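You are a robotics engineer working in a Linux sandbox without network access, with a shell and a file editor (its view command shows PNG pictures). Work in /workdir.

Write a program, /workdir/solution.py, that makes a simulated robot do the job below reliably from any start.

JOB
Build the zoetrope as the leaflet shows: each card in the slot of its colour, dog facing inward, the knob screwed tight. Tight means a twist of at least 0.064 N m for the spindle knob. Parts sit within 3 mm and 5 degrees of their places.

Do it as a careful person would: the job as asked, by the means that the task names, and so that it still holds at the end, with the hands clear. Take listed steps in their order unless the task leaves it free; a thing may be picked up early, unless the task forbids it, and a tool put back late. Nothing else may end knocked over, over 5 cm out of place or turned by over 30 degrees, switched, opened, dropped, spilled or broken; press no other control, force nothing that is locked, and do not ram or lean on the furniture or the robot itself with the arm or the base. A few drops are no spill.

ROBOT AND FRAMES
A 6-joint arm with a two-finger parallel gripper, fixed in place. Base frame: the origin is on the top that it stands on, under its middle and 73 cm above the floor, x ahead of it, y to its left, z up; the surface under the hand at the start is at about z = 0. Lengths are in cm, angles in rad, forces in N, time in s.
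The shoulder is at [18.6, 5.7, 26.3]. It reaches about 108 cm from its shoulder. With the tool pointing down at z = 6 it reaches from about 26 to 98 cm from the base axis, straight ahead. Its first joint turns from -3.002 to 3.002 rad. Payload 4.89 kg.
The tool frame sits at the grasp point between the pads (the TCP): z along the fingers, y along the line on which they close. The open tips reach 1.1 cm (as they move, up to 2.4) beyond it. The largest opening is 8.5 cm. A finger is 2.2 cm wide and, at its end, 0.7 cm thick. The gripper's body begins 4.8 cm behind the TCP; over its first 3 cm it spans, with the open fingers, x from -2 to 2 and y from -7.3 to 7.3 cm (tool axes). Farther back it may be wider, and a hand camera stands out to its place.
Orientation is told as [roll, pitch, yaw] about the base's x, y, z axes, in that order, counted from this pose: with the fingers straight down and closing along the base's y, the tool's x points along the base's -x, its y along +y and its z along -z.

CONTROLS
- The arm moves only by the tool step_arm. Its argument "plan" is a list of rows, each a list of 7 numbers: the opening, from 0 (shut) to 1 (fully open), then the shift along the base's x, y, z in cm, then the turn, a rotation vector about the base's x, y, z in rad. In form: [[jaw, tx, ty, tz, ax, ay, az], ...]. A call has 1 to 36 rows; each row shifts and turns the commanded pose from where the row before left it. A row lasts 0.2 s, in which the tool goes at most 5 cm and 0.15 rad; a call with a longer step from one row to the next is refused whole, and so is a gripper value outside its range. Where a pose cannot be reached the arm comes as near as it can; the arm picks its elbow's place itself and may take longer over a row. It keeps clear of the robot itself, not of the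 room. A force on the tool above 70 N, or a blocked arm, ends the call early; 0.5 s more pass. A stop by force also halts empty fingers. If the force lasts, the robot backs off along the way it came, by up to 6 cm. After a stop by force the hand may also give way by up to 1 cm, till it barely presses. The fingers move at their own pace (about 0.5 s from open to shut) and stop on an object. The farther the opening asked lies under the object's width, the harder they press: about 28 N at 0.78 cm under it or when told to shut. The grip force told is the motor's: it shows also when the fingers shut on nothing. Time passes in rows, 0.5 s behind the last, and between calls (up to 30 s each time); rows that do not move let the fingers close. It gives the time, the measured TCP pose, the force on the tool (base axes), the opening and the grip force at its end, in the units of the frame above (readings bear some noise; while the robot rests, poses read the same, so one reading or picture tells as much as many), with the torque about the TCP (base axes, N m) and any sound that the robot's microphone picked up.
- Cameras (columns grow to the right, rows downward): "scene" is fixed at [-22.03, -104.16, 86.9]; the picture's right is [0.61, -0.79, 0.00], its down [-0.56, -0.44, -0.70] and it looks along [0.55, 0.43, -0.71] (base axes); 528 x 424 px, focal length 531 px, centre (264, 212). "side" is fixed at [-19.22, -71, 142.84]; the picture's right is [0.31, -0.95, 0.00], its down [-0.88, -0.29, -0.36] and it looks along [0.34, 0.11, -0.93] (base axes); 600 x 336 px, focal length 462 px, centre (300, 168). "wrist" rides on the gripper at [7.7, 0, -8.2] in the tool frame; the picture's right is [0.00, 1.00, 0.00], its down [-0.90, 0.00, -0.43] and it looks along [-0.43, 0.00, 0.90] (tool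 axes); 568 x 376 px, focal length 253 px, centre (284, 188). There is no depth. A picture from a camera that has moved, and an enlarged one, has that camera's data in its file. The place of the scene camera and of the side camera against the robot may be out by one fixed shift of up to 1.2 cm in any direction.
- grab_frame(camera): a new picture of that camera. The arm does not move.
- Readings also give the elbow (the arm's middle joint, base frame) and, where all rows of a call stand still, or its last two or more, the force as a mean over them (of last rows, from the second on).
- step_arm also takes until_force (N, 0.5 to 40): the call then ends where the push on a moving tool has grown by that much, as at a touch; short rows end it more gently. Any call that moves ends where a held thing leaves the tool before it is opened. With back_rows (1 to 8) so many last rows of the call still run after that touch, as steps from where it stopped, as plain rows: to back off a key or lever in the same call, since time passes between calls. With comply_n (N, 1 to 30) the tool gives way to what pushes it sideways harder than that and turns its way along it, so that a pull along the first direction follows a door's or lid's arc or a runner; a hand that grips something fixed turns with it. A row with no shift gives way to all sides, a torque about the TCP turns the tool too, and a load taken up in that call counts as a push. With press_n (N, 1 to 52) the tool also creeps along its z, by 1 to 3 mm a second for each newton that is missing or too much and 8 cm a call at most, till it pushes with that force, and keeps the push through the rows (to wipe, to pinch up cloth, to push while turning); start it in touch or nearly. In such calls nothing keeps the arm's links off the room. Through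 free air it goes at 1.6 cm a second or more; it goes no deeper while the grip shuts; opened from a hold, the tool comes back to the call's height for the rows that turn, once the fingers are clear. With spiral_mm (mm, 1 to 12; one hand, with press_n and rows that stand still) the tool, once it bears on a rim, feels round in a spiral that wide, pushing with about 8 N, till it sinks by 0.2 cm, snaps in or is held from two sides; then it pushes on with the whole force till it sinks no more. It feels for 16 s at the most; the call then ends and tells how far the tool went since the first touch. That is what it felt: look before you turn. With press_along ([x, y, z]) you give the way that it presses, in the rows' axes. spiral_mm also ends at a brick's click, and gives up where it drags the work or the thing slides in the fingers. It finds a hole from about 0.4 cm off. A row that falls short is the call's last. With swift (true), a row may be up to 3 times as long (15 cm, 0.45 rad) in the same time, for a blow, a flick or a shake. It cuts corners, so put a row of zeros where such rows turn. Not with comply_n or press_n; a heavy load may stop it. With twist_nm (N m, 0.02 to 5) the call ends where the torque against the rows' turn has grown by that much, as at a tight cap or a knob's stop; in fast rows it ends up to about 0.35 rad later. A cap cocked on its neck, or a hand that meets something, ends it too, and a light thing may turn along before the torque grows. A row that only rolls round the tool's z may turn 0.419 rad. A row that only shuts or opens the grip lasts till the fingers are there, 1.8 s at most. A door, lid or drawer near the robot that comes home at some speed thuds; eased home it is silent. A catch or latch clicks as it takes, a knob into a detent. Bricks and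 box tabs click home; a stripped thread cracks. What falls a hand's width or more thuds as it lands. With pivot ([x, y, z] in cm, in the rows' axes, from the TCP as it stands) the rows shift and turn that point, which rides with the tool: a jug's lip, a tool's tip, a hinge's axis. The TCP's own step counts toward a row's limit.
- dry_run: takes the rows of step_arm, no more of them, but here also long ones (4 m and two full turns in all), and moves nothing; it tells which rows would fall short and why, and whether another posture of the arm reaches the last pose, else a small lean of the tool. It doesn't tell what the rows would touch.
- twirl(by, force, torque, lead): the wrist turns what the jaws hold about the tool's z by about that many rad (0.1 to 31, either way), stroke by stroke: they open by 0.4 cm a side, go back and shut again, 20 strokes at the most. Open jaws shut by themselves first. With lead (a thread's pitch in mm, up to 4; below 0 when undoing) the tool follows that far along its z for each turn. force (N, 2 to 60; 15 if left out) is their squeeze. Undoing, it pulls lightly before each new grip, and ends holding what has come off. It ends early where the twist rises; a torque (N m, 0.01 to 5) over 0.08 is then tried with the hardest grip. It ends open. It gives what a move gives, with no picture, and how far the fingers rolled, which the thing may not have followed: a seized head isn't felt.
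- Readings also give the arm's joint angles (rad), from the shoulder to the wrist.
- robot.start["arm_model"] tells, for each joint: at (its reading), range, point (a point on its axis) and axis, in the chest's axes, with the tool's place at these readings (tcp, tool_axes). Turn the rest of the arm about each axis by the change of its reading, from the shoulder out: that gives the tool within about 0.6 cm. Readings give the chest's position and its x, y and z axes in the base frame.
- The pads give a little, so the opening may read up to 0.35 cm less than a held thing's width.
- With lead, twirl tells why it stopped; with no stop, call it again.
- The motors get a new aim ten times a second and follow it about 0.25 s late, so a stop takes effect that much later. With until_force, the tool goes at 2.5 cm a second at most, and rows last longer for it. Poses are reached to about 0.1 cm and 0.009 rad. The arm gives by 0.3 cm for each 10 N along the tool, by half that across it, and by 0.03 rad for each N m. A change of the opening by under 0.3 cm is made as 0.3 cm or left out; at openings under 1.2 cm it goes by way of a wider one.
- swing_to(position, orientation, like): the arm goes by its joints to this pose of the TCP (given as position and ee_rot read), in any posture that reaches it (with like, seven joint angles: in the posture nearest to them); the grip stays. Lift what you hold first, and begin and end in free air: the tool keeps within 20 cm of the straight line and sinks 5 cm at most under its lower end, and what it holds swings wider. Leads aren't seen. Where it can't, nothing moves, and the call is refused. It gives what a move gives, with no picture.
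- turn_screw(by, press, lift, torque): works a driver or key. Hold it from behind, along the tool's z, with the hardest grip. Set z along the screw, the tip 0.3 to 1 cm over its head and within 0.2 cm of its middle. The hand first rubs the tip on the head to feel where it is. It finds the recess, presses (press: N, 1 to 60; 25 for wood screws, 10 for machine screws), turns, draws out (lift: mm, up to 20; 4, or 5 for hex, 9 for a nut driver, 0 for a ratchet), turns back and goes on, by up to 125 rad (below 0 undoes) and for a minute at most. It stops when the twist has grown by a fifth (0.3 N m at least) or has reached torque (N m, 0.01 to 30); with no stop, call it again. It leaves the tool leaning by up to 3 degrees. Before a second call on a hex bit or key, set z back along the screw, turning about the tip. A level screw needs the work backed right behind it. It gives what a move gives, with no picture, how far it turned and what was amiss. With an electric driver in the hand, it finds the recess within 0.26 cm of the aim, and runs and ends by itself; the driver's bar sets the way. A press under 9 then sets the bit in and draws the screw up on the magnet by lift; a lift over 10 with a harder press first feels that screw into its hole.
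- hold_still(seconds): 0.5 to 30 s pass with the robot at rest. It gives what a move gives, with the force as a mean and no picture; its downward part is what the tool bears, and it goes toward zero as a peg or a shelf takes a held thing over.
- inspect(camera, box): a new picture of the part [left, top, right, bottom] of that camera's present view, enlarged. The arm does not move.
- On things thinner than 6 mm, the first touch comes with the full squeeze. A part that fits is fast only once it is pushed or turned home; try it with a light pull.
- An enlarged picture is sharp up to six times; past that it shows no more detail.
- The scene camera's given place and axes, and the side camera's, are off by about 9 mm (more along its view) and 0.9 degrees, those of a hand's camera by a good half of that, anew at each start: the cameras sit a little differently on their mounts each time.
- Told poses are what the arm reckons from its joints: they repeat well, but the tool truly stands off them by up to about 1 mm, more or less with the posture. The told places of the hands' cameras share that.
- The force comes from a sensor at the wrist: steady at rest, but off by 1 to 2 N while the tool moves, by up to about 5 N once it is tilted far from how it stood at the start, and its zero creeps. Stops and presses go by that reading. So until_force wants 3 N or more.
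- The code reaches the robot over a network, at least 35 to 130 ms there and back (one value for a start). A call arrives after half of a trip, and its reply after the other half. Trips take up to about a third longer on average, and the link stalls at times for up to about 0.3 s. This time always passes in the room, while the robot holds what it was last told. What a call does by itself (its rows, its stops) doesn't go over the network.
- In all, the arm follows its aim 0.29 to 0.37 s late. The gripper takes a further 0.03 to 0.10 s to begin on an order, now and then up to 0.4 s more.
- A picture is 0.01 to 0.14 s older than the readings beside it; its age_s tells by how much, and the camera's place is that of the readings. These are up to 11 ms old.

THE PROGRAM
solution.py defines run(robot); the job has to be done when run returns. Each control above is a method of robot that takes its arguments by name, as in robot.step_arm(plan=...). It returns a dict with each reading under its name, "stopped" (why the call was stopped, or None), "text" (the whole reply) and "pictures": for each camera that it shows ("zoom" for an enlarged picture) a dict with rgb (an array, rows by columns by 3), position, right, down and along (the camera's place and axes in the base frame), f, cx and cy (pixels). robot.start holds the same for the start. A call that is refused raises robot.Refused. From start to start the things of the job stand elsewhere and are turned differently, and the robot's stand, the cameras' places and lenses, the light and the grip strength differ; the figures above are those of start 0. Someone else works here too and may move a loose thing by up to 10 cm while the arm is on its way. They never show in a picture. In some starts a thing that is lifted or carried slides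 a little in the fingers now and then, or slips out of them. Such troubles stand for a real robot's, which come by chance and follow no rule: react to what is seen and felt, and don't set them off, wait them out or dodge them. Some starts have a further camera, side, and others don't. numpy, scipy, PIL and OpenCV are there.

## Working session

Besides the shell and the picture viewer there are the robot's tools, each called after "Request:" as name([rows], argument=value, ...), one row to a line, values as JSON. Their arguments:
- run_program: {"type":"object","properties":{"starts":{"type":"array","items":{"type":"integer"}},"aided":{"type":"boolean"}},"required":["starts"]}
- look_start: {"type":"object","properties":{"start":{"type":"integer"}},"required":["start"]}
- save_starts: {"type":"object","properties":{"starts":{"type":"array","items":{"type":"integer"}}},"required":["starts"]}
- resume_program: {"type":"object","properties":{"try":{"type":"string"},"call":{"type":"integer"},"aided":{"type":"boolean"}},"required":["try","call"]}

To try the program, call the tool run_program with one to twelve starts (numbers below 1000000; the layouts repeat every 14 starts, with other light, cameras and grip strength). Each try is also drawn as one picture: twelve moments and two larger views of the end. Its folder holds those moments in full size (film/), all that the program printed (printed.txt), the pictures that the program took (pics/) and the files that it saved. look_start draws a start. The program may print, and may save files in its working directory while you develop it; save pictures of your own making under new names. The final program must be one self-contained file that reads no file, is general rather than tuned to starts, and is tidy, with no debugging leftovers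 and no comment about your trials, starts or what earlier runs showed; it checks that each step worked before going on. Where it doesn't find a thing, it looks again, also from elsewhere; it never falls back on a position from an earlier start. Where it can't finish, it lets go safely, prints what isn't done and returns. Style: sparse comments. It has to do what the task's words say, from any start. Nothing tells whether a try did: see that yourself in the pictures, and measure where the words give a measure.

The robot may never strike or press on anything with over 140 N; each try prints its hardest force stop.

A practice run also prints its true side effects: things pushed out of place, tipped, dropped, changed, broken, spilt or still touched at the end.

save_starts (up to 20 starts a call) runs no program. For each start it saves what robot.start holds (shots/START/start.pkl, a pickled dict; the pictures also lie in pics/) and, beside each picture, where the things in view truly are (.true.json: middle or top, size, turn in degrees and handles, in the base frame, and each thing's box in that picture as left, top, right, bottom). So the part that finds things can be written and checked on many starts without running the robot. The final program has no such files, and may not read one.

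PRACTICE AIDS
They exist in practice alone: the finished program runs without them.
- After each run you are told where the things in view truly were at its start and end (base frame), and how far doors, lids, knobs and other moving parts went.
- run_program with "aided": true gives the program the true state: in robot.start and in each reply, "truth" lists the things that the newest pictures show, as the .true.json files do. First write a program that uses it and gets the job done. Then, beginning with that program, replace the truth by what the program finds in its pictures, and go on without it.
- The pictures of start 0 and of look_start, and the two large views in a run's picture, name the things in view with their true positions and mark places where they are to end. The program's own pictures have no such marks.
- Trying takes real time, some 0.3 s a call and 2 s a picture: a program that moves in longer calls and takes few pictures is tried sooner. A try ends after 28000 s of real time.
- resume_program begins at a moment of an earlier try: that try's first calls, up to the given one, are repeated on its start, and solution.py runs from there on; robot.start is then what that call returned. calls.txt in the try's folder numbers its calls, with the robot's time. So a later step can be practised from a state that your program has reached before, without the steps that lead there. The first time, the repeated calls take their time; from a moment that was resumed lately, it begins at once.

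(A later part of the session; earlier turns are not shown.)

```bash
cd /workdir; cat src/a_base.py src/b_arm.py
```

```text
"""Builds the running dog zoetrope. Lengths are in cm, angles in rad, in the robot's base frame."""
import math

import cv2
import numpy as np
from scipy.spatial.transform import Rotation

PI = math.pi
UP = np.array([0.0, 0.0, 1.0])
DOWN_POSE = np.diag([-1.0, 1.0, -1.0])
FULL_OPENING = 8.52


class Trouble(Exception):
    """A step did not work and may be tried again."""


def vec(xy, z):
    return np.array([xy[0], xy[1], z], float)


def heading(a):
    return np.array([math.cos(a), math.sin(a)])


def bearing(v):
    return math.atan2(v[1], v[0])


def norm(v):
    return float(np.linalg.norm(v))


def wrap(a, period=2 * PI):
    return (a + period / 2) % period - period / 2


def grid(*spans):
    """All combinations of values within each (extent, step) about zero."""
    return np.stack(np.meshgrid(*[np.arange(-round(e / s), round(e / s) + 1) * s for e, s in spans], indexing="ij"), -1).reshape(-1, len(spans))


def turn(rotvec):
    return cv2.Rodrigues(np.asarray(rotvec, float))[0]


def rotvec(matrix):
    return Rotation.from_matrix(matrix).as_rotvec()


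def attitude(yaw, lean=(0.0, 0.0)):
    """Tool axes for a yaw, with the fingertips then swung toward `lean` by its length."""
    return turn([lean[1], -lean[0], 0.0]) @ turn([0.0, 0.0, yaw]) @ DOWN_POSE


def yaw_and_lean(axes):
    z = axes[:, 2]
    lean = z[:2] / max(norm(z[:2]), 1e-9) * math.atan2(norm(z[:2]), -z[2])
    return bearing(-(turn([-lean[1], lean[0], 0.0]) @ axes)[:, 0]), lean


def tip_reach(opening):
    """How far the fingertips stand beyond the TCP at an opening."""
    return float(np.interp(opening, [0, 1.5, 3, 4.5, 6, 7.5, 8.5], [2.42, 2.41, 2.33, 2.16, 1.88, 1.47, 1.1]))


class Pose:
    def __init__(self, at, axes=None):
        self.at = np.array(at, float)
        self.axes = np.eye(3) if axes is None else axes

    def world(self, points):
        return np.asarray(points, float) @ self.axes.T + self.at

    def local(self, points):
        return (np.asarray(points, float) - self.at) @ self.axes

    def __mul__(self, other):
        return Pose(self.world(other.at), self.axes @ other.axes)

    def inverse(self):
        return Pose(-self.at @ self.axes, self.axes.T)

    def nudged(self, d):
        """Shifted and turned along its own axes."""
        return self * Pose(d[:3], turn(d[3:6]))

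    @property
    def yaw(self):
        return bearing(self.axes[:, 0])


def standing(xy, z=0.0, yaw=0.0):
    return Pose(vec(xy, z), turn(UP * yaw))


def raised(pose, by):
    return Pose(pose.at + UP * by, pose.axes)


def swung(pose, xy, angle):
    """A pose turned about an upright axis."""
    return standing(xy, 0.0, angle) * Pose(pose.at - vec(xy, 0.0), pose.axes)


class View:
    """A picture with its camera."""

    def __init__(self, picture):
        self.rgb = picture["rgb"]
        self.f = float(picture["f"])
        self.centre = np.array([picture["cx"], picture["cy"]], float) - 0.5
        axes = Rotation.from_matrix(np.array([picture[k] for k in ("right", "down", "along")]).T).as_matrix()
        self.eye = Pose(picture["position"], axes)
        self.tool = None
        self.size = np.array(self.rgb.shape[1::-1])
        self.smooth = cv2.GaussianBlur(self.rgb.astype(np.float32), (0, 0), 0.8)
        self.cover = np.zeros(self.rgb.shape[:2], np.uint8)

    def project(self, points):
        q = self.eye.local(points)
        return self.centre + self.f * q[..., :2] / np.maximum(q[..., 2:], 1e-3)

    def on_level(self, pixels, z):
        q = (np.asarray(pixels, float) - self.centre) / self.f
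        ray = np.concatenate([q, np.ones_like(q[..., :1])], -1) @ self.eye.axes.T
        return self.eye.at + ray * (z - self.eye.at[2]) / np.minimum(ray[..., 2:], -1e-3)

    def scale(self, point):
        """Pixels per cm at a point."""
        return self.f / max(self.eye.local(point)[2], 1e-3)

    def block(self, corners):
        """Marks a convex body as standing in the way."""
        hull = cv2.convexHull(np.clip(self.project(corners), -2e4, 2e4).round().astype(np.int32))
        cv2.fillConvexPoly(self.cover, hull, 1)

    def shows(self, pixels, margin=1):
        p = np.clip(pixels.round(), 0, self.size - 1).astype(int)
        inside = np.all((pixels >= margin) & (pixels <= self.size - 1 - margin), -1)
        return inside & (self.cover[p[..., 1], p[..., 0]] == 0)

    def sample(self, pixels):
        grid = np.asarray(pixels, np.float32).reshape(len(pixels), -1, 2)
        colours = cv2.remap(self.smooth, grid, None, cv2.INTER_LINEAR, borderMode=cv2.BORDER_REPLICATE)
        return colours.reshape(*np.shape(pixels)[:-1], 3)


def box(x, y, z):
    return np.array([[a, b, c] for a in x for b in y for c in z], float)


def drum(radius, z0, z1):
    return np.array([vec(radius * heading(a), z) for a in np.arange(16) * PI / 8 for z in (z0, z1)])


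def finger_bodies(opening):
    """Convex pieces, in tool axes, that enclose the two fingers."""
    tip, gap = tip_reach(opening), opening / 2
    pad = box((-1.2, 1.2), (gap - 0.05, gap + 0.85), (tip + 0.08, tip - 3.9))
    joint = np.vstack([box((-0.9, 0.9), (gap + 0.5, gap + 1.5), (tip - 0.8,)),
                       box((-1.5, 1.5), (gap + 0.2, gap + 2.6), (tip - 4.0,))])
    link = np.vstack([box((-2.0, 2.0), (gap - 0.1, gap + 3.2), (tip - 4.0,)), box((-2.1, 2.1), (0.0, 7.4), (-6.0,))])
    return [body * [1, side, 1] for body in (pad, joint, link) for side in (1, -1)]


class Arm:
    """Motion and pictures."""

    def __init__(self, robot):
        self.robot = robot
        model = robot.start["arm_model"]
        self.axis = np.array(model["point"][0][:2]) + robot.start["chest position"][:2]
        self.offset = abs(float((np.array(model["tcp"]) - model["point"][0]) @ model["axis"][1]))
        self.roll_limit = min(np.abs(model["range"][-1])) - 0.1
        self.opening = FULL_OPENING
        self.aim = Pose([0.0, 0.0, -100.0])
        self.note(robot.start)
        self.lens = View(robot.start["pictures"]["wrist"])
        self.mount = self.tool.inverse() * self.lens.eye

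    def note(self, reply):
        self.reply = reply
        self.tool = Pose(reply["position"], Rotation.from_euler("xyz", reply["ee_rot"]).as_matrix() @ DOWN_POSE)
        self.width = reply["width"]
        self.force = np.array(reply["wrist_force"], float)
        astray = norm(self.tool.at - self.aim.at) > 0.13 or norm(rotvec(self.tool.axes @ self.aim.axes.T)) > 0.008
        if astray or reply["stopped"]:
            self.aim = self.tool
        return reply

    def mid_yaw(self, xy):
        """The yaw at which the wrist joint is in the middle of its range."""
        d = np.asarray(xy[:2]) - self.axis
        return bearing(d) - math.asin(min(1.0, self.offset / norm(d)))

    def roll(self, xy, yaw):
        return wrap(yaw - self.mid_yaw(xy))

    def pose(self, xy, z, roll=0.0, lean=(0.0, 0.0)):
        """The tool pointing down, with the wrist turned from the middle of its range."""
        return Pose(vec(xy, z), attitude(self.mid_yaw(xy) + float(np.clip(roll, 0.1 - self.roll_limit, self.roll_limit - 0.1)), lean))

    def radius(self, xy):
        return norm(np.asarray(xy[:2]) - self.axis)

    def outward(self, xy):
        return (np.asarray(xy[:2]) - self.axis) / self.radius(xy)

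    def follow(self, poses, **options):
        """Runs through tool poses; tells whether the last one was reached unhindered."""
        for i in range(0, len(poses), 36):
            plan = self.rows(poses[i:i + 36])
            self.aim = pose = poses[i + len(plan) - 1]
            try:
                self.note(self.robot.step_arm(plan=plan, **options))
            except self.robot.Refused as refusal:
                self.aim = self.tool
                raise Trouble(f"a move was refused ({refusal})")
            if "left the tool" in (self.reply["stopped"] or ""):
                raise Trouble("it slipped out of the fingers")
            if self.reply["stopped"] or norm(self.tool.at - pose.at) > 0.8:
                return False
        return norm(rotvec(self.tool.axes @ pose.axes.T)) < 0.05

    def path(self, goal, step, start=None):
        """Poses to a goal, within the wrist's range and round the robot's column."""
        start = start or self.aim
        (yaw0, lean0), (yaw, lean) = yaw_and_lean(start.axes), yaw_and_lean(goal.axes)
        roll0, limit = self.roll(start.at, yaw0), self.roll_limit + 0.07
        roll = float(np.clip(self.roll(goal.at, yaw), -limit, limit))
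        nearest = min(self.radius(start.at), self.radius(goal.at), 34.0)
        rows = max(1, int(abs(roll - roll0) / 0.16), int(norm(goal.at - start.at) / step))
        while True:
            poses = [start]
            for t in np.arange(1, rows + 1) / rows:
                p = start.at + (goal.at - start.at) * t
                p[:2] = self.axis + self.outward(p) * max(self.radius(p), nearest)
                poses.append(Pose(p, attitude(self.mid_yaw(p) + roll0 + (roll - roll0) * t, lean0 + (lean - lean0) * t)))
            if all(norm(b.at - a.at) <= step and np.trace(b.axes @ a.axes.T) > 2.982 for a, b in zip(poses, poses[1:])):
                return poses[1:]
            rows += 1 + rows // 8

    def rows(self, poses):
        return [[self.opening / FULL_OPENING, *map(float, b.at - a.at), *map(float, rotvec(b.axes @ a.axes.T))]
                for a, b in zip([self.aim] + poses, poses)]

    def strain(self, xy):
        """The direction in which a place is hard to reach."""
        out = self.outward(xy)
        if self.radius(xy) > 76 or self.radius(xy) < 33:
            return out * np.sign(self.radius(xy) - 50)
        return heading(bearing(out) + math.copysign(PI / 2, out[1]))

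    def can_reach(self, goals, spare=0.8):
        """Whether the arm gets to these poses in turn, with a little to spare."""
        if any(abs(self.roll(goal.at, yaw_and_lean(goal.axes)[0])) > self.roll_limit for goal in goals):
            return False
        poses = [self.aim]
        for goal in goals:
            poses += self.path(Pose(goal.at + vec(self.strain(goal.at) * spare, 0), goal.axes), 4.0, poses[-1])[::-6][::-1]
        return "would fall short" not in self.robot.dry_run(plan=self.rows(poses[1:][-36:]))

    def move(self, goal, step=4.0, **options):
        poses = self.path(goal, step)
        return self.follow(poses + poses[-1:], **options)

    def go(self, goal, step=4.0):
        if not self.move(goal, step):
            raise Trouble(f"the arm did not get to {np.round(goal.at, 1)} ({self.reply['stopped'] or 'out of reach'})")

    def trim(self, goal):
        """Creeps up on a pose through the play of the joints."""
        self.go(goal, 2.0)
        for _ in range(5):
            error, twist = goal.at - self.tool.at, rotvec(goal.axes @ self.tool.axes.T)
            if norm(error[:2]) < 0.04 and abs(error[2]) < 0.08 and norm(twist) < 0.005:
                break
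            self.follow([Pose(self.aim.at + 0.7 * error, turn(0.7 * twist) @ self.aim.axes)] * 2)

    def shift(self, d, step=2.0, **options):
        n = max(1, math.ceil(norm(d) / step))
        return self.follow([Pose(self.aim.at + np.array(d) * k / n, self.aim.axes) for k in range(1, n + 1)], **options)

    def sink(self, z, step=0.5, force=5.0):
        """Lowers the TCP to a height; tells whether nothing was met."""
        return self.shift(UP * (z - self.tool.at[2]), step, until_force=force)

    def rise(self, z, step=3.0):
        return self.tool.at[2] >= z - 0.1 or self.shift(UP * (z - self.tool.at[2]), step)

    def come_forward(self, z):
        """Rises and swings round to the front; far at the side the robot's body bars a straight way."""
        for _ in range(10):
            side = bearing(self.outward(self.tool.at))
            if abs(side) > 1.4:
                self.follow([swung(self.aim, self.axis, -math.copysign(0.04 * k, side)) for k in range(1, 5)])
            self.rise(z)

    def jaws(self, opening):
        self.opening = float(np.clip(opening, 0, FULL_OPENING))
        self.follow([self.aim] * 3)
        return self.width

    def look(self, points=None):
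        """A wrist picture, enlarged onto the given points, with the fingers masked."""
        lens = self.lens
        lens.eye = self.tool * self.mount
        half = lens.size / 2
        if points is not None:
            pixels = np.clip(lens.project(points), 0, lens.size)
            low, high = pixels.min(0), pixels.max(0)
            half = half * np.clip(((high - low) / lens.size).max(), 1 / 6, 1)
        if half[0] > 0.47 * lens.size[0]:
            view = View(self.robot.grab_frame(camera="wrist")["pictures"]["wrist"])
        else:
            middle = np.clip((low + high) / 2, half, lens.size - half)
            frame = [int(round(v)) for v in (*(middle - half), *(middle + half))]
            view = View(self.robot.inspect(camera="wrist", box=frame)["pictures"]["zoom"])
        view.tool, view.eye = self.tool, lens.eye
        for body in finger_bodies(self.width):
            view.block(self.tool.world(body))
        return view
```

```bash
cd /workdir; sed -n 1,420p src/f_build.py
```

```text
SURVEY_HEIGHT, LOOK_HEIGHT = 34.0, 22.0
ROLLS = np.linspace(-2.85, 2.85, 21)
LEANS = (0.0, 0.12, 0.24, 0.36, 0.45, 0.52)
FLAT = (1, 1, 0, 0, 0, 0)
PROBES = np.array([(0.0, 0.0)] * 2 + [size * heading(a * PI / 3) for size in (0.09, 0.17) for a in (0, 3, 1, 4, 2, 5)])


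def grip_pose(part, point, yaw, lean=0.0):
    """The tool gripping a part whose underside is at `point`, leaning in the plane of the pads."""
    axes = attitude(yaw, heading(yaw) * lean)
    corner = 0.0 if part is WASHER else max(0.0, 1.1 * math.sin(abs(lean)) - (0.5 if part is KNOB else 0.0))
    return Pose(point + UP * (part.tips + corner) - axes[:, 2] * tip_reach(part.width), axes)


class Builder:
    def __init__(self, robot):
        self.robot, self.arm = robot, Arm(robot)
        self.bench = self.foot = self.wheel = None
        self.part = self.held = self.origin = None
        self.top, self.knob_on, self.tight, self.brought = 9.7, False, False, set()

    # Moving about

    def lowest(self, tool):
        """The height of the lowest point of the fingers and what they hold."""
        points = box((-1.1, 1.1), (0.0,), (2.45,))
        if self.part:
            points = np.vstack([points, self.held.world(self.part.hull())])
        return float(tool.world(points)[:, 2].min())

    def clear(self, tool):
        """A pose, raised if need be to pass over everything, even if the held part slides."""
        return raised(tool, max(0.0, self.top + 1.3 + (self.part.tall - self.part.tips if self.part else 0.0) - self.lowest(tool)))

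    def within_reach(self, tool):
        """A pose to look from, shifted as far as the arm needs."""
        arm, (yaw, lean) = self.arm, yaw_and_lean(tool.axes)
        for back in (0.0, 2.0, 4.0, 6.0, 9.0, 12.0, 0.0):
            xy = tool.at[:2] - back * arm.strain(tool.at)
            pose = arm.pose(xy, tool.at[2], arm.roll(xy, yaw), lean)
            if arm.can_reach([pose]):
                break
        return pose

    def headroom(self, tools):
        if self.bench is None or self.bench.walls is None:
            return 0.0
        points = hand_points(max(self.arm.opening, self.arm.width))
        if self.part:
            points = np.vstack([points, self.held.world(self.part.hull())])
        return self.bench.headroom(np.vstack([tool.world(points) for tool in tools]))

    def travel(self, goal):
        arm, above = self.arm, self.clear(goal)
        arm.rise(self.clear(arm.tool).at[2])
        lift = self.headroom(arm.path(above, 2.0)) if norm(goal.at[:2] - arm.tool.at[:2]) > 8 else 0.0
        if lift and arm.can_reach([raised(arm.tool, lift), raised(above, lift)]):
            print("   lift", lift)
            arm.rise(arm.tool.at[2] + lift)
            above = raised(above, lift)
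        arm.go(above, 2.5 if self.part else 4.0)
        if above.at[2] > goal.at[2] + 0.05 and not arm.sink(goal.at[2], 0.5, 7.0):
            raise Trouble("the hand met something on its way down")

    def obstacles(self, xy, spare):
        points = self.bench.obstacles(xy, spare)
        return np.vstack([points, self.wheel.world(drum(7.9, 2.0, 2.0))]) if self.wheel else points

    def choose(self, options):
        """The cheapest of (cost, poses) that the arm can run through."""
        for _, poses in sorted(options, key=lambda option: option[0])[:40]:
            if self.arm.can_reach([way for pose in poses for way in (self.clear(pose), pose)]):
                return poses
        return None

    # Finding things

    def find_foot(self):
        arm = self.arm
        views = [View(picture) for picture in self.robot.start["pictures"].values()]
        arm.come_forward(SURVEY_HEIGHT)
        for angle in (-0.7, 0.0, -1.2, 0.6, 1.2):
            seen = [sighting for view in views for sighting in spot_foot(view, arm.axis, 100)]
            for _, pose in sorted(seen, key=lambda a: -sum(score for score, b in seen if norm(a[1].at - b.at) < 6))[:3]:
                self.foot = pose
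                if self.refind_foot(SURVEY_HEIGHT):
                    return
            views = []
            for roll in (-2.1, 0.0, 2.1):
                arm.move(arm.pose(arm.axis + 48 * heading(angle), SURVEY_HEIGHT + 4, roll))
                views.append(arm.look())
            views += self.fixed_views()
        raise Trouble("the foot is nowhere to be seen")

    def fixed_views(self):
        cameras = [name for name in self.robot.start["pictures"] if name != "wrist"]
        return [View(self.robot.grab_frame(camera=name)["pictures"][name]) for name in cameras]

    def refind_foot(self, z=LOOK_HEIGHT + 4):
        for roll in (0.0, 2.1, -2.1):
            view = self.overlook(self.foot.at, z, roll)
            seen = spot_turntable(view, self.foot.at, 20, TURNTABLE_SEAT) if self.wheel else spot_foot(view, self.foot.at, 20)
            if seen:
                self.foot = standing(seen[0][1].at)
                self.wheel = self.wheel and seen[0][1]
                return True
        return False

    def calibrate(self):
        """Finds how the hand camera sits, from pictures of the foot taken from all round."""
        arm, foot, mount, views = self.arm, self.foot, self.arm.mount, []
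        for roll, z, aside in ((0, 26, 0), (0, 12.5, 0), (1.4, 12.5, 0), (1.4, 30, 10), (1.4, 30, -10), (2.8, 26, 0), (2.8, 12.5, 0),
                               (-1.4, 30, 10), (-1.4, 30, -10), (-1.4, 12.5, 0), (-2.8, 12.5, 0)):
            yaw = arm.mid_yaw(foot.at) + roll
            xy = foot.at[:2] + 2 * heading(yaw) + aside * heading(yaw + PI / 2)
            self.travel(self.within_reach(arm.pose(xy, z, arm.roll(xy, yaw))))
            views.append(arm.look(foot.world(drum(8.2, 0, 1))))
            if not any(norm(pose.at - foot.at) < 3 for _, pose in spot_foot(views[-1], foot.at, 14)):
                raise Trouble("the foot has moved")

        def placed(x):
            for view in views:
                view.eye = view.tool * mount.nudged(x[:6])
            return Pose(foot.at + vec(x[6:8], 0), np.diag([1 + x[8], 1 + x[8], 1]))

        x = np.zeros(9)
        for reach in (1.5, 0.7, 0.3, 0.15, 0.1):
            pose = placed(x)
            marks = [trace(view, pose, foot_shape(view.eye.at - pose.at), reach) for view in views]

            def misfits(d):
                moved = placed(d)
                return [edge_misfit(view, moved, m) for view, m in zip(views, marks)]

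            x = solve(lambda d: np.concatenate(misfits(d)), x, [0.5] * 3 + [0.01] * 3 + [2, 2, 0.005], max(reach / 3, 0.02))
        if min(np.sum(np.abs(r) < 0.06) / max(m[3], 1) for r, m in zip(misfits(x), marks)) < 0.55:
            raise Trouble("the pictures of the foot do not agree")
        arm.mount, self.foot = mount.nudged(x[:6]), standing(placed(x).at)

    def prepare(self):
        if self.foot is None or not self.refind_foot():
            self.find_foot()
        self.calibrate()
        self.bench = Bench(self.foot.at)
        self.survey()

    def survey(self):
        for roll in (-2.35, -0.8, 0.8, 2.35):
            self.note(self.overlook(self.foot.at, SURVEY_HEIGHT, roll))
        for view in self.fixed_views():
            self.note(view)

    def note(self, view):
        """Records the loose parts that a picture shows."""
        for z in (1.0, 4.0, SPINDLE_TOP + 1.5):
            view.block(self.foot.world(drum(1.8, z, 0.0)))
        if self.wheel:
            view.block(self.wheel.world(drum(8.0, 0.0, self.top - TURNTABLE_SEAT if self.top > 10 else 2.0)))
        return self.bench.note(view)

    def overlook(self, xy, z=LOOK_HEIGHT, roll=0.0):
        """A wide picture of a place, from above it or as near as the arm gets."""
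        arm, xy = self.arm, np.array(xy[:2])
        home = arm.axis + 58 * heading(float(np.clip(bearing(xy - arm.axis), -1.2, 1.2)))
        pose = arm.pose(xy, z, roll)
        for back in np.arange(3.0, norm(home - xy) + 3, 3.0):
            if arm.can_reach([pose]):
                break
            at = xy + (home - xy) * back / norm(home - xy)
            pose = arm.pose(at, z, roll if back < 5 else arm.roll(at, bearing(xy - at) + roll / 5))
        if not self.part:
            arm.opening = FULL_OPENING
        lifted = raised(pose, self.headroom([pose]))
        self.travel(lifted if lifted.at[2] > z and arm.can_reach([lifted]) else pose)
        return self.look()

    def look(self, points=None):
        view = self.arm.look(points)
        if self.part:
            view.block((self.arm.tool * self.held).world(self.part.hull(0.25)))
        return view

    def search(self, part):
        """Looks about until a part is sighted: by its fellows, round the foot, then farther out."""
        fellows = list(filter(None, map(self.bench.best, CARDS))) if part in CARDS else []
        for pose in fellows:
            self.note(self.overlook(pose.world([0, 7 * np.sign(pose.local(self.foot.at)[1]), 0]), LOOK_HEIGHT + 4))
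            if self.bench.best(part):
                return
        self.bench.false = []
        self.survey()
        for distance in (20, 36):
            for angle in np.arange(8) * PI / 4 + bearing(self.arm.outward(self.foot.at)):
                xy = self.foot.at[:2] + distance * heading(angle)
                if not self.bench.best(part) and self.bench.openness(xy, 9) > 0.45:
                    self.note(self.overlook(xy, 30.0, self.arm.roll(xy, angle)))
        if not self.bench.best(part):
            raise Trouble(f"the {part.name} is nowhere to be seen")

    def locate(self, part):
        """Where a loose part stands now, to within a few millimetres."""
        for _ in range(6):
            if not self.bench.best(part):
                self.search(part)
            guess = self.bench.best(part)
            for side in (1, -1):
                if part in CARDS:
                    view = self.overlook(guess.world([0, 7 * side * np.sign(guess.local(self.foot.at)[1]), 0]), LOOK_HEIGHT + 2)
                else:
                    view = self.overlook(guess.at, LOOK_HEIGHT, 1.0 - side)
                self.bench.forget(part, guess)
                near = [s[2] for s in self.note(view) if s[0] is part and norm(s[2].at - guess.at) < 13]
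                if near:
                    return min(near, key=lambda pose: norm(pose.at - guess.at))
        raise Trouble(f"the {part.name} is not where it seemed to be")

    def measure(self, part, rough):
        """The exact pose of a round part under the hand, or None if it is not there."""
        view = self.look(rough.world(part.hull(1.0)))
        if part is TURNTABLE:
            match, rough = dial(view, rough)
            rough = likeliest(view, part.shape, [rough.nudged([x, y, 0, 0, 0, a]) for x, y, a in grid((0.4, 0.1), (0.4, 0.1), (0.08, 0.02))])
            pose, quality = fit([view], part.shape, rough, (1, 1, 0.03, 0, 0, 0.1), (0.2, 0.1, 0.06))
            return pose if match > 0.7 and quality > 0.5 else None
        results = {}
        for kind in (COLLAR, KNOB) if part in (COLLAR, KNOB) else (part,):
            guess = likeliest(view, kind.shape, [rough.nudged([x, y, 0, 0, 0, 0]) for x, y in grid((0.8, 0.08), (0.8, 0.08))])
            results[kind] = fit([view], kind.shape, guess, FLAT, (0.3, 0.15, 0.1))
        kind = max(results, key=lambda k: results[k][1])
        pose, quality = results[kind]
        if kind is not part and quality > 0.55:
            self.bench.rule_out(part, pose)
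        return pose if kind is part and quality > 0.55 else None

    def measure_stand(self):
        """Measures the foot, or the turntable on it, under the hand; tells whether it is there."""
        if self.wheel:
            pose = self.measure(TURNTABLE, self.wheel)
        else:
            view = self.look(self.foot.world(drum(7.5, 0, 1)))
            pose, quality = fit([view], foot_shape, self.foot, FLAT, (0.8, 0.4, 0.2, 0.1))
            pose = pose if quality > 0.6 else None
        if pose:
            self.foot, self.wheel = standing(pose.at), self.wheel and pose
        return pose is not None

    def view_stand(self, pose_for):
        """Takes the hand to `pose_for()` and measures the stand from there, finding it anew if it has moved."""
        for _ in range(3):
            self.travel(pose_for())
            if self.measure_stand():
                return
            if not self.refind_foot():
                break
        raise Trouble("the foot is not to be made out")

    # Taking and holding

    def leanings(self, spots):
        """For each lean, those (point, yaw) at which it helps the arm, with the lean's sign."""
        helps = [heading(yaw) @ self.arm.strain(point) for point, yaw in spots]
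        for lean in LEANS:
            yield [(*spot, math.copysign(lean, way)) for spot, way in zip(spots, helps) if not lean or abs(way) > 0.85]

    def plan_grip(self, part, pose):
        """The grip on a round part that is in reach and keeps the hand clearest."""
        arm, hand = self.arm, hand_points(part.width + 2.2)
        obstacles = self.obstacles(pose.at, part.radius + (2.7 if part is WASHER else 1.2))
        spots = [(pose.at, yaw) for yaw in arm.mid_yaw(pose.at) + ROLLS]
        if part is RING:
            spots = [(pose.at + vec(7.15 * heading(a), 0), a + side) for a in np.arange(24) * PI / 12 for side in (PI / 2, -PI / 2)]
        for choices in self.leanings(spots):
            options = []
            for point, yaw, lean in choices:
                grip = grip_pose(part, point, yaw, lean)
                cost = 0.05 * abs(arm.roll(point, yaw)) + 0.3 * max(0, 34 - arm.radius(point)) + 3 * max(lean, 0)
                options.append((cost - clearance(grip, hand, obstacles), [grip]))
            chosen = self.choose(sorted(options, key=lambda option: option[0])[:6])
            if chosen:
                return chosen
        return None

    def take(self, part, pose, grip):
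        """Goes down on a part from above its grip, shuts the jaws and lifts it."""
        arm = self.arm
        arm.trim(raised(grip, part.tall - part.tips + (1.6 if part is TURNTABLE else 0.9)))
        if not arm.sink(grip.at[2], 0.3, 5.0):
            raise Trouble(f"the fingers met something on the way to the {part.name}")
        if not max(part.width - 0.4, 0.15) < arm.jaws(0.0) < part.width + 0.25:
            raise Trouble(f"the jaws shut to {arm.width} cm, which is not the {part.name}")
        self.held = arm.tool.inverse() * pose
        self.held.at[1] = grip.local(pose.at)[1]
        self.part, self.origin = part, pose
        self.bench.forget(part, pose, 2.5)
        arm.rise(arm.tool.at[2] + 2, 0.5)
        arm.rise(self.clear(arm.tool).at[2], 2.0)
        self.check_hold()

    def holds(self):
        return self.part is not None and self.arm.width > max(self.part.width - 0.6, 0.15)

    def check_hold(self):
        if not self.holds():
            raise Trouble("it slipped out of the fingers")

    def pick(self, part):
        for _ in range(4):
            rough = self.locate(part)
            planned = self.plan_grip(part, rough)
            if not planned and part is TURNTABLE:
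                self.draw_near(rough)
                continue
            if not planned:
                raise Trouble(f"the {part.name} is out of reach")
            grip = planned[0]
            self.arm.opening = part.width + 2.2
            self.travel(raised(grip, 9.0 if part.radius > 5 else 5.5))
            pose = self.measure(part, rough)
            if pose:
                return self.take(part, pose, Pose(grip.at + vec(pose.at - rough.at, 0), grip.axes))
        raise Trouble(f"the {part.name} is not to be made out from close by")

    def draw_near(self, pose):
        """Slides the turntable toward the robot by the inside of its rim."""
        arm, out = self.arm, self.arm.outward(pose.at)
        planned = self.plan_grip(TURNTABLE, standing(pose.at[:2] - 4.0 * out))
        if not planned:
            raise Trouble("the turntable is out of reach")
        arm.opening = 0.0
        self.travel(planned[0])
        arm.shift(vec(-3.0 * out, 0), 0.3, until_force=8.0)
        arm.shift(vec(0.5 * out, 0))

    def measure_hold(self, knocked=False):
        """Measures how the held part sits in the fingers."""
        self.check_hold()
        part, pose = self.part, self.arm.tool * self.held
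        view = self.arm.look(np.vstack([raised(pose, dz).world(part.hull(0.6)) for dz in (0.0, part.tips - part.tall)]))
        held = fit_held_card(view, part, self.held, knocked) if part in CARDS else fit_hold(view, part, self.held)
        if not held:
            raise Trouble(f"the {part.name} is not to be made out in the fingers")
        self.held = held

    def holding(self, pose):
        """The tool's pose that puts the held part at `pose`."""
        return pose * self.held.inverse()

    def underside(self):
        return float((self.arm.tool * self.held).at[2])

    def lower(self, z, step, force):
        """Lowers the held part's underside to a height; tells whether nothing was met."""
        free = self.arm.sink(self.arm.tool.at[2] + z - self.underside(), step, force)
        self.check_hold()
        return free

    def release(self):
        arm, self.part = self.arm, None
        arm.jaws(arm.width + 1.3)
        arm.rise(arm.tool.at[2] + 2.5, 1.0)
        arm.rise(self.clear(arm.tool).at[2])

    def recover(self):
        """Puts back what the hand holds and takes the hand up."""
        arm, part = self.arm, self.origin and self.part
        try:
            arm.jaws(arm.opening)
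            if part and self.holds():
                self.travel(self.holding(raised(self.origin, 2.0)))
                arm.trim(self.holding(raised(self.origin, 2.0)))
                self.lower(self.origin.at[2] - 0.3, 0.1, 5.0)
        except Trouble as trouble:
            print(f"  while putting back: {trouble}")
        if part:
            self.bench.sightings.append((part, 1.0, standing(arm.tool.world(self.held.at), part.rest, self.origin.yaw), 8.0))
        self.release()

    # The spindle

    def plan_placing(self, z, rolls=ROLLS[1:-1], liked=0.0):
        """The yaw of the held part over the spindle that is in reach and keeps the hand clearest."""
        arm, hand = self.arm, hand_points(self.part.width + 1.3)
        obstacles = self.obstacles(self.foot.at, 8.5)
        plain = self.holding(standing(self.foot.at, z))
        options = []
        for roll in rolls:
            tool = swung(plain, self.foot.at, roll - arm.roll(self.foot.at, yaw_and_lean(plain.axes)[0]))
            options.append((0.2 * abs(roll - liked) - clearance(tool, hand, obstacles), [tool]))
        chosen = self.choose(options)
        if not chosen:
            raise Trouble("the foot is out of reach")
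        return (chosen[0] * self.held).yaw

    def over_spindle(self, yaw, aside=(0.0, 0.0)):
        """Brings the held part just above the spindle's tip."""
        def tool(z):
            return self.holding(standing(self.foot.at[:2] + aside, z, yaw))

        if self.part is TURNTABLE:
            self.travel(tool(SPINDLE_TOP + 1.5))
        else:
            self.view_stand(lambda: tool(SPINDLE_TOP + 2.0))
        self.measure_hold()
        self.arm.trim(tool(SPINDLE_TOP + 1.2))
        self.arm.trim(tool(SPINDLE_TOP + 0.4))

    def thread(self, part, seat):
        """Slides a part down the spindle."""
        self.pick(part)
        yaw = self.plan_placing(seat, liked=-2.5 if part is TURNTABLE else 0.0)
        for aside in PROBES[:4 if part is TURNTABLE else None]:
            self.over_spindle(yaw, aside)
            landed = (self.lower(SPINDLE_TOP - 0.8, 0.1, 8.0) and self.lower(seat + 0.5, 0.4, 10.0)
                      and not self.lower(seat - 1.0, 0.08, 5.0))
            if landed and abs(self.underside() - seat) < (0.6 if part is WASHER else 0.35):
                break
            print(f"  the {part.name} stopped {self.underside() - seat:.1f} cm above its seat")
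        else:
```

```bash
cd /workdir; sed -n 420,668p src/f_build.py; cat src/z_dev.py
```

```text
        else:
            raise Trouble(f"the {part.name} does not go on")
        if part is TURNTABLE:
            self.wheel = standing(self.foot.at, seat, (self.arm.tool * self.held).yaw)
        self.release()

    def threaded(self, part, seat):
        """Whether a part is seen to be on the spindle."""
        for roll in (0.0, 2.0):
            self.view_stand(lambda: self.arm.pose(self.foot.at, 17.0, roll))
            pose = self.measure(part, raised(self.foot, seat) if part is not TURNTABLE else self.wheel or raised(self.foot, seat))
            if pose and norm(pose.at[:2] - self.foot.at[:2]) < 0.25:
                self.wheel = pose if part is TURNTABLE else self.wheel
                return True
        return False

    def fit_knob(self):
        arm = self.arm
        if self.knob_on and self.threaded(KNOB, KNOB_SEAT + 0.4):
            grip = grip_pose(KNOB, vec(self.foot.at, KNOB_SEAT), arm.mid_yaw(self.foot.at) + 2.6)
            arm.opening = KNOB.width + 1.3
            self.travel(raised(grip, 3.5))
            arm.trim(raised(grip, 3.5))
            if not arm.sink(grip.at[2], 0.3, 5.0):
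                raise Trouble("the fingers met something on the way to the knob")
            arm.jaws(0.0)
            self.part, self.held = KNOB, arm.tool.inverse() * raised(self.foot, KNOB_SEAT)
        else:
            self.pick(KNOB)
            self.over_spindle(self.plan_placing(SPINDLE_TOP, liked=2.6))
            if self.lower(SPINDLE_TOP - 0.8, 0.08, 5.0):
                raise Trouble("the knob missed the spindle")
        self.knob_on, self.origin = True, None
        self.screw()

    def stroke(self, angle, step, **options):
        """Turns the hand clockwise about the spindle; gives how far it got."""
        arm, before = self.arm, yaw_and_lean(self.arm.tool.axes)[0]
        rows = max(1, min(36, int(angle / step)))
        arm.follow([swung(arm.aim, self.foot.at, -step * k) for k in range(1, rows + 1)], **options)
        return (before - yaw_and_lean(arm.tool.axes)[0] + 0.3) % (2 * PI) - 0.3

    def screw(self):
        arm, turned = self.arm, 0.0
        while turned < 70:
            room = arm.roll(arm.tool.at, yaw_and_lean(arm.tool.axes)[0]) + 2.5
            if room > 0.5:
                turned += self.stroke(room, 0.14, press_n=3.0, press_along=[0.0, 0.0, -1.0], twist_nm=0.08)
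                self.check_hold()
                if arm.reply["stopped"] and self.tighten():
                    break
                continue
            self.part = None
            arm.jaws(KNOB.width + 1.3)
            arm.trim(arm.pose(self.foot.at, arm.tool.at[2], 2.6))
            arm.jaws(0.0)
            self.part = KNOB
            self.check_hold()
        else:
            self.release()
            raise Trouble("the knob does not get tight")
        print("turned", turned, self.underside())
        self.tight = True
        self.release()

    def tighten(self):
        """Turns on gently until the knob is home; tells whether it holds the twist asked for."""
        twists = []
        while len(twists) < 9 and not (len(twists) > 1 and min(twists[-2:]) > 0.17):
            self.stroke(0.04, 0.04)
            twists.append(self.arm.reply["torque"][2])
        print("twists", twists)
        return np.mean(twists[-3:]) > 1.5 * TIGHT

    # Cards

    def measure_card(self, card, rough):
        """The exact pose of a card, from a picture of either face, or None if it is not there."""
        arm, views = self.arm, []
        yaw = rough.yaw + (PI if abs(arm.roll(rough.at, rough.yaw)) > PI / 2 else 0)
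        for choices in self.leanings([(rough.at, yaw)]):
            planned = self.choose([(0, [grip_pose(card, rough.at + vec(2.2 * heading(yaw) + 3.3 * side * heading(yaw + PI / 2), 12.0 - card.tips), yaw, lean)
                                        for side in (1, -1)]) for _, _, lean in choices])
            if planned:
                break
        else:
            raise Trouble(f"the {card.name} is out of reach")
        arm.opening = 2.4
        for tool in planned:
            self.travel(tool)
            views.append(arm.look(rough.world(box((-4, 4), (-1.5, 1.5), (2, CARD_TALL)))))
        pose = fit_card(card, views, rough)
        if not pose:
            return None
        light = {}
        for view in views:
            side = np.sign(pose.local(view.eye.at)[1])
            face = pose.world(box(np.linspace(-2, 2, 7), (side * CARD_THICK / 2,), np.linspace(2.5, 5.8, 7)))
            light[side] = np.percentile(view.sample(view.project(face))[:, 1], 70)
        if len(light) < 2 or max(light.values()) < 1.5 * min(light.values()):
            return None
        pose = pose if light[1] > light[-1] else pose.nudged([0, 0, 0, 0, 0, PI])
        return Pose(pose.at, turn(UP * pose.yaw) @ turn([0.0, -math.asin(pose.axes[2, 0]), 0.0]))

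    def plan_card(self, card, pose, place):
        """A grip on a card with which the arm can both take it and set it in."""
        for choices in self.leanings([(pose.at, pose.yaw), (pose.at, pose.yaw + PI)]):
            options = []
            for _, yaw, lean in choices:
                grip = grip_pose(card, pose.world(UP * card.tips) - UP * card.tips, yaw, lean)
                poses = [grip, raised(grip, self.top + 4.2 - pose.at[2]), place * pose.inverse() * grip]
                options.append((max(abs(self.arm.roll(p.at, yaw_and_lean(p.axes)[0])) for p in poses), poses))
            chosen = self.choose([option for option in options if option[0] < self.arm.roll_limit - 0.05])
            if chosen:
                return chosen[0]
        return None

    def view_wheel(self, axes=None, z=16.0):
        """Measures the turntable with the camera about over its middle."""
        def tool():
            pose = self.clear(Pose(UP * z, self.arm.pose(self.foot.at, 0).axes if axes is None else axes))
            eye, ray = pose.world(self.arm.mount.at), pose.axes @ [-0.15, 0.0, 1.0]
            return self.within_reach(Pose(pose.at + vec(self.foot.at - eye + ray * (eye[2] - TURNTABLE_SEAT) / ray[2], 0), pose.axes))

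        self.view_stand(tool)

    def spin(self, k):
        """Turns the turntable a little by its rim at an empty slot."""
        arm = self.arm
        self.view_wheel()
        place = self.wheel * slot(k)
        yaw = place.yaw + (PI if abs(arm.roll(place.at, place.yaw)) > PI / 2 else 0)
        grip = Pose(vec(place.world([0, -0.1, 0]), TURNTABLE_SEAT + 1.3 + tip_reach(2.0)), attitude(yaw))
        arm.opening = 3.6
        self.travel(raised(grip, 1.5))
        arm.trim(raised(grip, 1.5))
        if not arm.sink(grip.at[2], 0.3, 5.0) or abs(arm.jaws(1.8) - 1.9) > 0.4:
            raise Trouble("the fingers did not get hold of the turntable's rim")
        angle = math.copysign(0.36, arm.roll(place.at, yaw))
        arm.follow([swung(arm.aim, self.foot.at, angle * t) for t in np.linspace(0.1, 1, 10)], until_force=12.0)
        self.wheel = swung(self.wheel, self.foot.at, angle)
        self.release()
        self.view_wheel()

    def set_card(self, k):
        arm, card = self.arm, CARDS[k]
        self.top = TURNTABLE_SEAT + SLOT_FLOOR + CARD_TALL
        for tried in range(4):
            on_wheel = card in self.brought and not tried
            pose = self.measure_card(card, self.wheel * slot(k) if on_wheel else self.locate(card))
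            grip = pose and self.plan_card(card, pose, self.wheel * slot(k))
            if grip:
                break
            if pose:
                self.spin(k)
        else:
            raise Trouble(f"found no way to take the {card.name}")
        arm.opening = 2.0
        self.travel(raised(grip, card.tall - card.tips + 1.0))
        self.take(card, pose, grip)
        mouth = TURNTABLE_SEAT + SLOT_TOP
        for tried, (x, y) in enumerate(PROBES[:10]):
            self.view_wheel(self.holding(self.wheel * slot(k)).axes)
            self.measure_hold(knocked=tried > 0)
            place = (self.wheel * slot(k)).nudged([1.5 * x, y, 0, 0, 0, 0])
            arm.trim(self.clear(self.holding(place)))
            self.brought.add(card)
            if self.lower(mouth + 0.7, 0.5, 4.0):
                arm.trim(self.holding(raised(place, SLOT_TOP - SLOT_FLOOR + 0.6)))
                if self.lower(place.at[2] - 1.0, 0.1, 4.0):
                    continue
            if self.underside() > mouth - 0.75:
                self.measure_hold()
            if self.underside() < mouth - 0.75:
                return self.release()
            print(f"  the {card.name} stopped {self.underside() - place.at[2]:.1f} cm above its seat")
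        raise Trouble(f"the {card.name} does not go in")

    def card_stands(self, k):
        """Whether a card is seen to be in its slot."""
        for side in (0.0, PI):
            yaw = (self.wheel * slot(k)).yaw + side
            yaw += PI if not side and abs(self.arm.roll(self.foot.at, yaw)) > PI / 2 else 0
            self.view_wheel(attitude(yaw))
            place = self.wheel * slot(k)
            pose = fit_card(CARDS[k], [self.look(place.world(CARDS[k].hull(1.0)))], place)
            print("   card check", k, pose and np.round(place.local(pose.at), 2))
            if pose and norm(pose.at - place.at) < 0.4 and pose.axes[2, 2] > math.cos(0.06):
                return True
        return False

    # Ring

    def set_ring(self):
        arm = self.arm
        self.view_wheel()
        self.pick(RING)
        self.measure_hold()
        yaw = self.plan_placing(RING_SEAT)
        self.travel(self.holding(standing(self.foot.at, self.top + 1.5, yaw)))
        self.measure_hold()
        arm.trim(self.holding(standing(self.foot.at, self.top + 0.6, yaw)))
        self.lower(RING_SEAT - 0.3, 0.08, 4.0)
        print("ring at", self.underside())
        self.top = RING_SEAT + RING.tall + 0.8
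        self.release()

    def ring_sits(self):
        self.view_wheel(z=24.0)
        seat = raised(self.foot, RING_SEAT)
        pose, quality = fit([self.look(seat.world(RING.hull(1.0)))], ring_shape, seat, (1, 1, 0.5, 0.05, 0.05, 0), (0.8, 0.4, 0.2, 0.1))
        print("   ring check", np.round(pose.at - seat.at, 2), np.round(np.degrees(pose.axes[:2, 2]), 1), quality)
        return quality > 0.5 and norm(pose.at - seat.at) < 0.35

    def attempt(self, name, step, check, *arguments):
        """Tries a step until it is seen to be done; tells whether it is."""
        for _ in range(4):
            try:
                try:
                    step(*arguments)
                except Trouble as trouble:
                    print(f"Trouble with {name}: {trouble}")
                    self.recover()
                if check(*arguments):
                    return True
            except Trouble as trouble:
                print(f"Trouble with {name}: {trouble}")
        return False

    def build(self):
        steps = [("the foot", self.prepare, lambda: self.bench is not None),
                 ("the collar", self.thread, self.threaded, COLLAR, FOOT_TOP),
                 ("the first washer", self.thread, self.threaded, WASHER, COLLAR_TOP),
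                 ("the turntable", self.thread, self.threaded, TURNTABLE, TURNTABLE_SEAT),
                 ("the second washer", self.thread, self.threaded, WASHER, HUB_TOP),
                 ("the knob", self.fit_knob, lambda: self.tight),
                 *[(f"the {card.name}", self.set_card, self.card_stands, k) for k, card in enumerate(CARDS)],
                 ("the ring", self.set_ring, self.ring_sits)]
        for done, step in enumerate(steps):
            if not self.attempt(*step):
                print("Not done:", ", ".join(name for name, *_ in steps[done:]))
                break
        else:
            print("The zoetrope is built.")
        self.arm.rise(LOOK_HEIGHT + 4)


def run(robot):
    Builder(robot).build()


# ---- development logging ----
import pickle, inspect as _inspect, time as _time
np.set_printoptions(precision=2, suppress=True, linewidth=200)
LOG, STATE = [], {"calls": 0, "t": 0, "truth": {}}
_print = print
_dev = open("dev.txt", "w")
def print(*a, **k):
    _print(f"[{STATE['calls']} {STATE['t']:.0f}s]", *a, **k, flush=True, file=_dev)
    if str(a[0]).startswith(("Not done", "The zoe")): _print(*a)
class Spy:
    def __init__(s, robot): s.robot = robot; s.start = robot.start; s.Refused = robot.Refused
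    def __getattr__(s, n):
        f = getattr(s.robot, n)
        def g(**k):
            r = f(**k); STATE["calls"] += 1; STATE["t"] = r.get("time_s", STATE["t"])
            for t in r.get("truth", []): STATE["truth"].setdefault(t["name"], {})
            if "truth" in r and r.get("pictures"): STATE["last"] = r["truth"]
            extra = [l for l in r["text"].split("\n") if n == "step_arm" and not l.startswith(("time_s", "position", "ee_rot", "wrist_force", "mean force", "torque", "width", "finger_force", "joint", "elbow", "chest", "truth"))]
            if STATE["calls"] > 1500 + STATE.get("extra", 0): raise RuntimeError("too long")
            if extra: print("   !", [e[:70] for e in extra], r["position"], "F", r["wrist_force"], "w", r["width"])
            return r
        return g
_look = Arm.look
def look(self, points=None):
    v = _look(self, points); v.call = STATE["calls"]
    v.entry = dict(w=self.width, call=v.call, truth=STATE.get("last"), fits=[])
    tag = "/".join(f.function for f in _inspect.stack(0)[1:5] if f.function not in ("look", "g", "wrapped"))
    LOG.append((tag, dict(rgb=v.rgb, f=v.f, cx=v.centre[0] + .5, cy=v.centre[1] + .5, position=v.eye.at, right=v.eye.axes[:, 0], down=v.eye.axes[:, 1], along=v.eye.axes[:, 2]), (v.tool.at, v.tool.axes), v.entry))
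    return v
Arm.look = look
_fit = fit
def fit(views, shape, guess, spread, reaches):
    p, q = _fit(views, shape, guess, spread, reaches)
    for v in views:
        v.entry["fits"].append((q, np.vstack([p.world(o[0]) for o in shape(p.local(v.eye.at))])))
    print("     fit", shape.__name__, p.at, f"q={q:.2f}")
    return p, q
def wrap_method(name, after=None):
    f = getattr(Builder, name)
    def wrapped(self, *a, **k):
        before = self.held
        if not after: print(" >", name, *[getattr(x, "name", getattr(x, "at", x)) for x in a if not callable(x)])
        r = f(self, *a, **k)
        if after: after(self, before, r, a)
        return r
    setattr(Builder, name, wrapped)
_recover = Builder.recover
def recover(self):
    part = self.part
    _recover(self)
    if part:
        self.overlook(self.arm.tool.at)
        for t in STATE.get("last", []):
            if norm(np.array(t["centre"][:2]) - self.arm.tool.at[:2]) < 16: print("   NOTE after", part.name, "|", t["name"], t["centre"], t["tilt"]) if (t["tilt"] > 1 or part.name.split()[-1] in t["name"] and "card" not in t["name"]) else 0
Builder.recover = recover
def _held(self, before, r, a):
    d = before.inverse() * self.held
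    print("     hold change", self.held.at - before.at, np.degrees(rotvec(self.held.axes @ before.axes.T)), "w", self.arm.width)
    LOG[-1][3]["held"] = (self.held.at, self.held.axes); LOG[-1][3]["held0"] = (before.at, before.axes); LOG[-1][3]["part"] = self.part.name
    if STATE.get("last"):
        p = self.arm.tool * self.held
        mid = p.world([0, 0, {"turntable": 1.4}.get(self.part.name, self.part.tall / 2)])
        t = min(STATE["last"], key=lambda t: norm(t["centre"] - mid)); print("     truth", t["name"], t["centre"] - mid, "tilt", t["tilt"], "mine", round(np.degrees(math.acos(min(1, p.axes[2, 2]))), 1))
for n in ("thread", "fit_knob", "set_card", "set_ring", "search", "survey", "refind_foot", "draw_near", "spin", "recover", "take"): wrap_method(n)
wrap_method("threaded", lambda s, b, r, a: print("   threaded", a[0].name, r))
wrap_method("measure_hold", _held)
wrap_method("lower", lambda s, b, r, a: print("     lower", np.round(a[0], 2), r, round(s.underside(), 2), s.arm.force))
wrap_method("locate", lambda s, b, r, a: print("   located", a[0].name, r.at, round(np.degrees(r.yaw))))
wrap_method("plan_grip", lambda s, b, r, a: print("   grip", r and (r[0].at, round(s.arm.roll(r[0].at, yaw_and_lean(r[0].axes)[0]), 2), yaw_and_lean(r[0].axes)[1])))
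wrap_method("calibrate", lambda s, b, r, a: print("   calibrated", s.foot.at, s.arm.mount.at))
def run(robot):
    t0 = _time.process_time()
    try: Builder(Spy(robot)).build()
    except Exception:
        import traceback; print(traceback.format_exc()); _print("CRASH")
    finally:
        print("cpu", round(_time.process_time() - t0))
        pickle.dump(LOG, open("log.pkl", "wb"))
```

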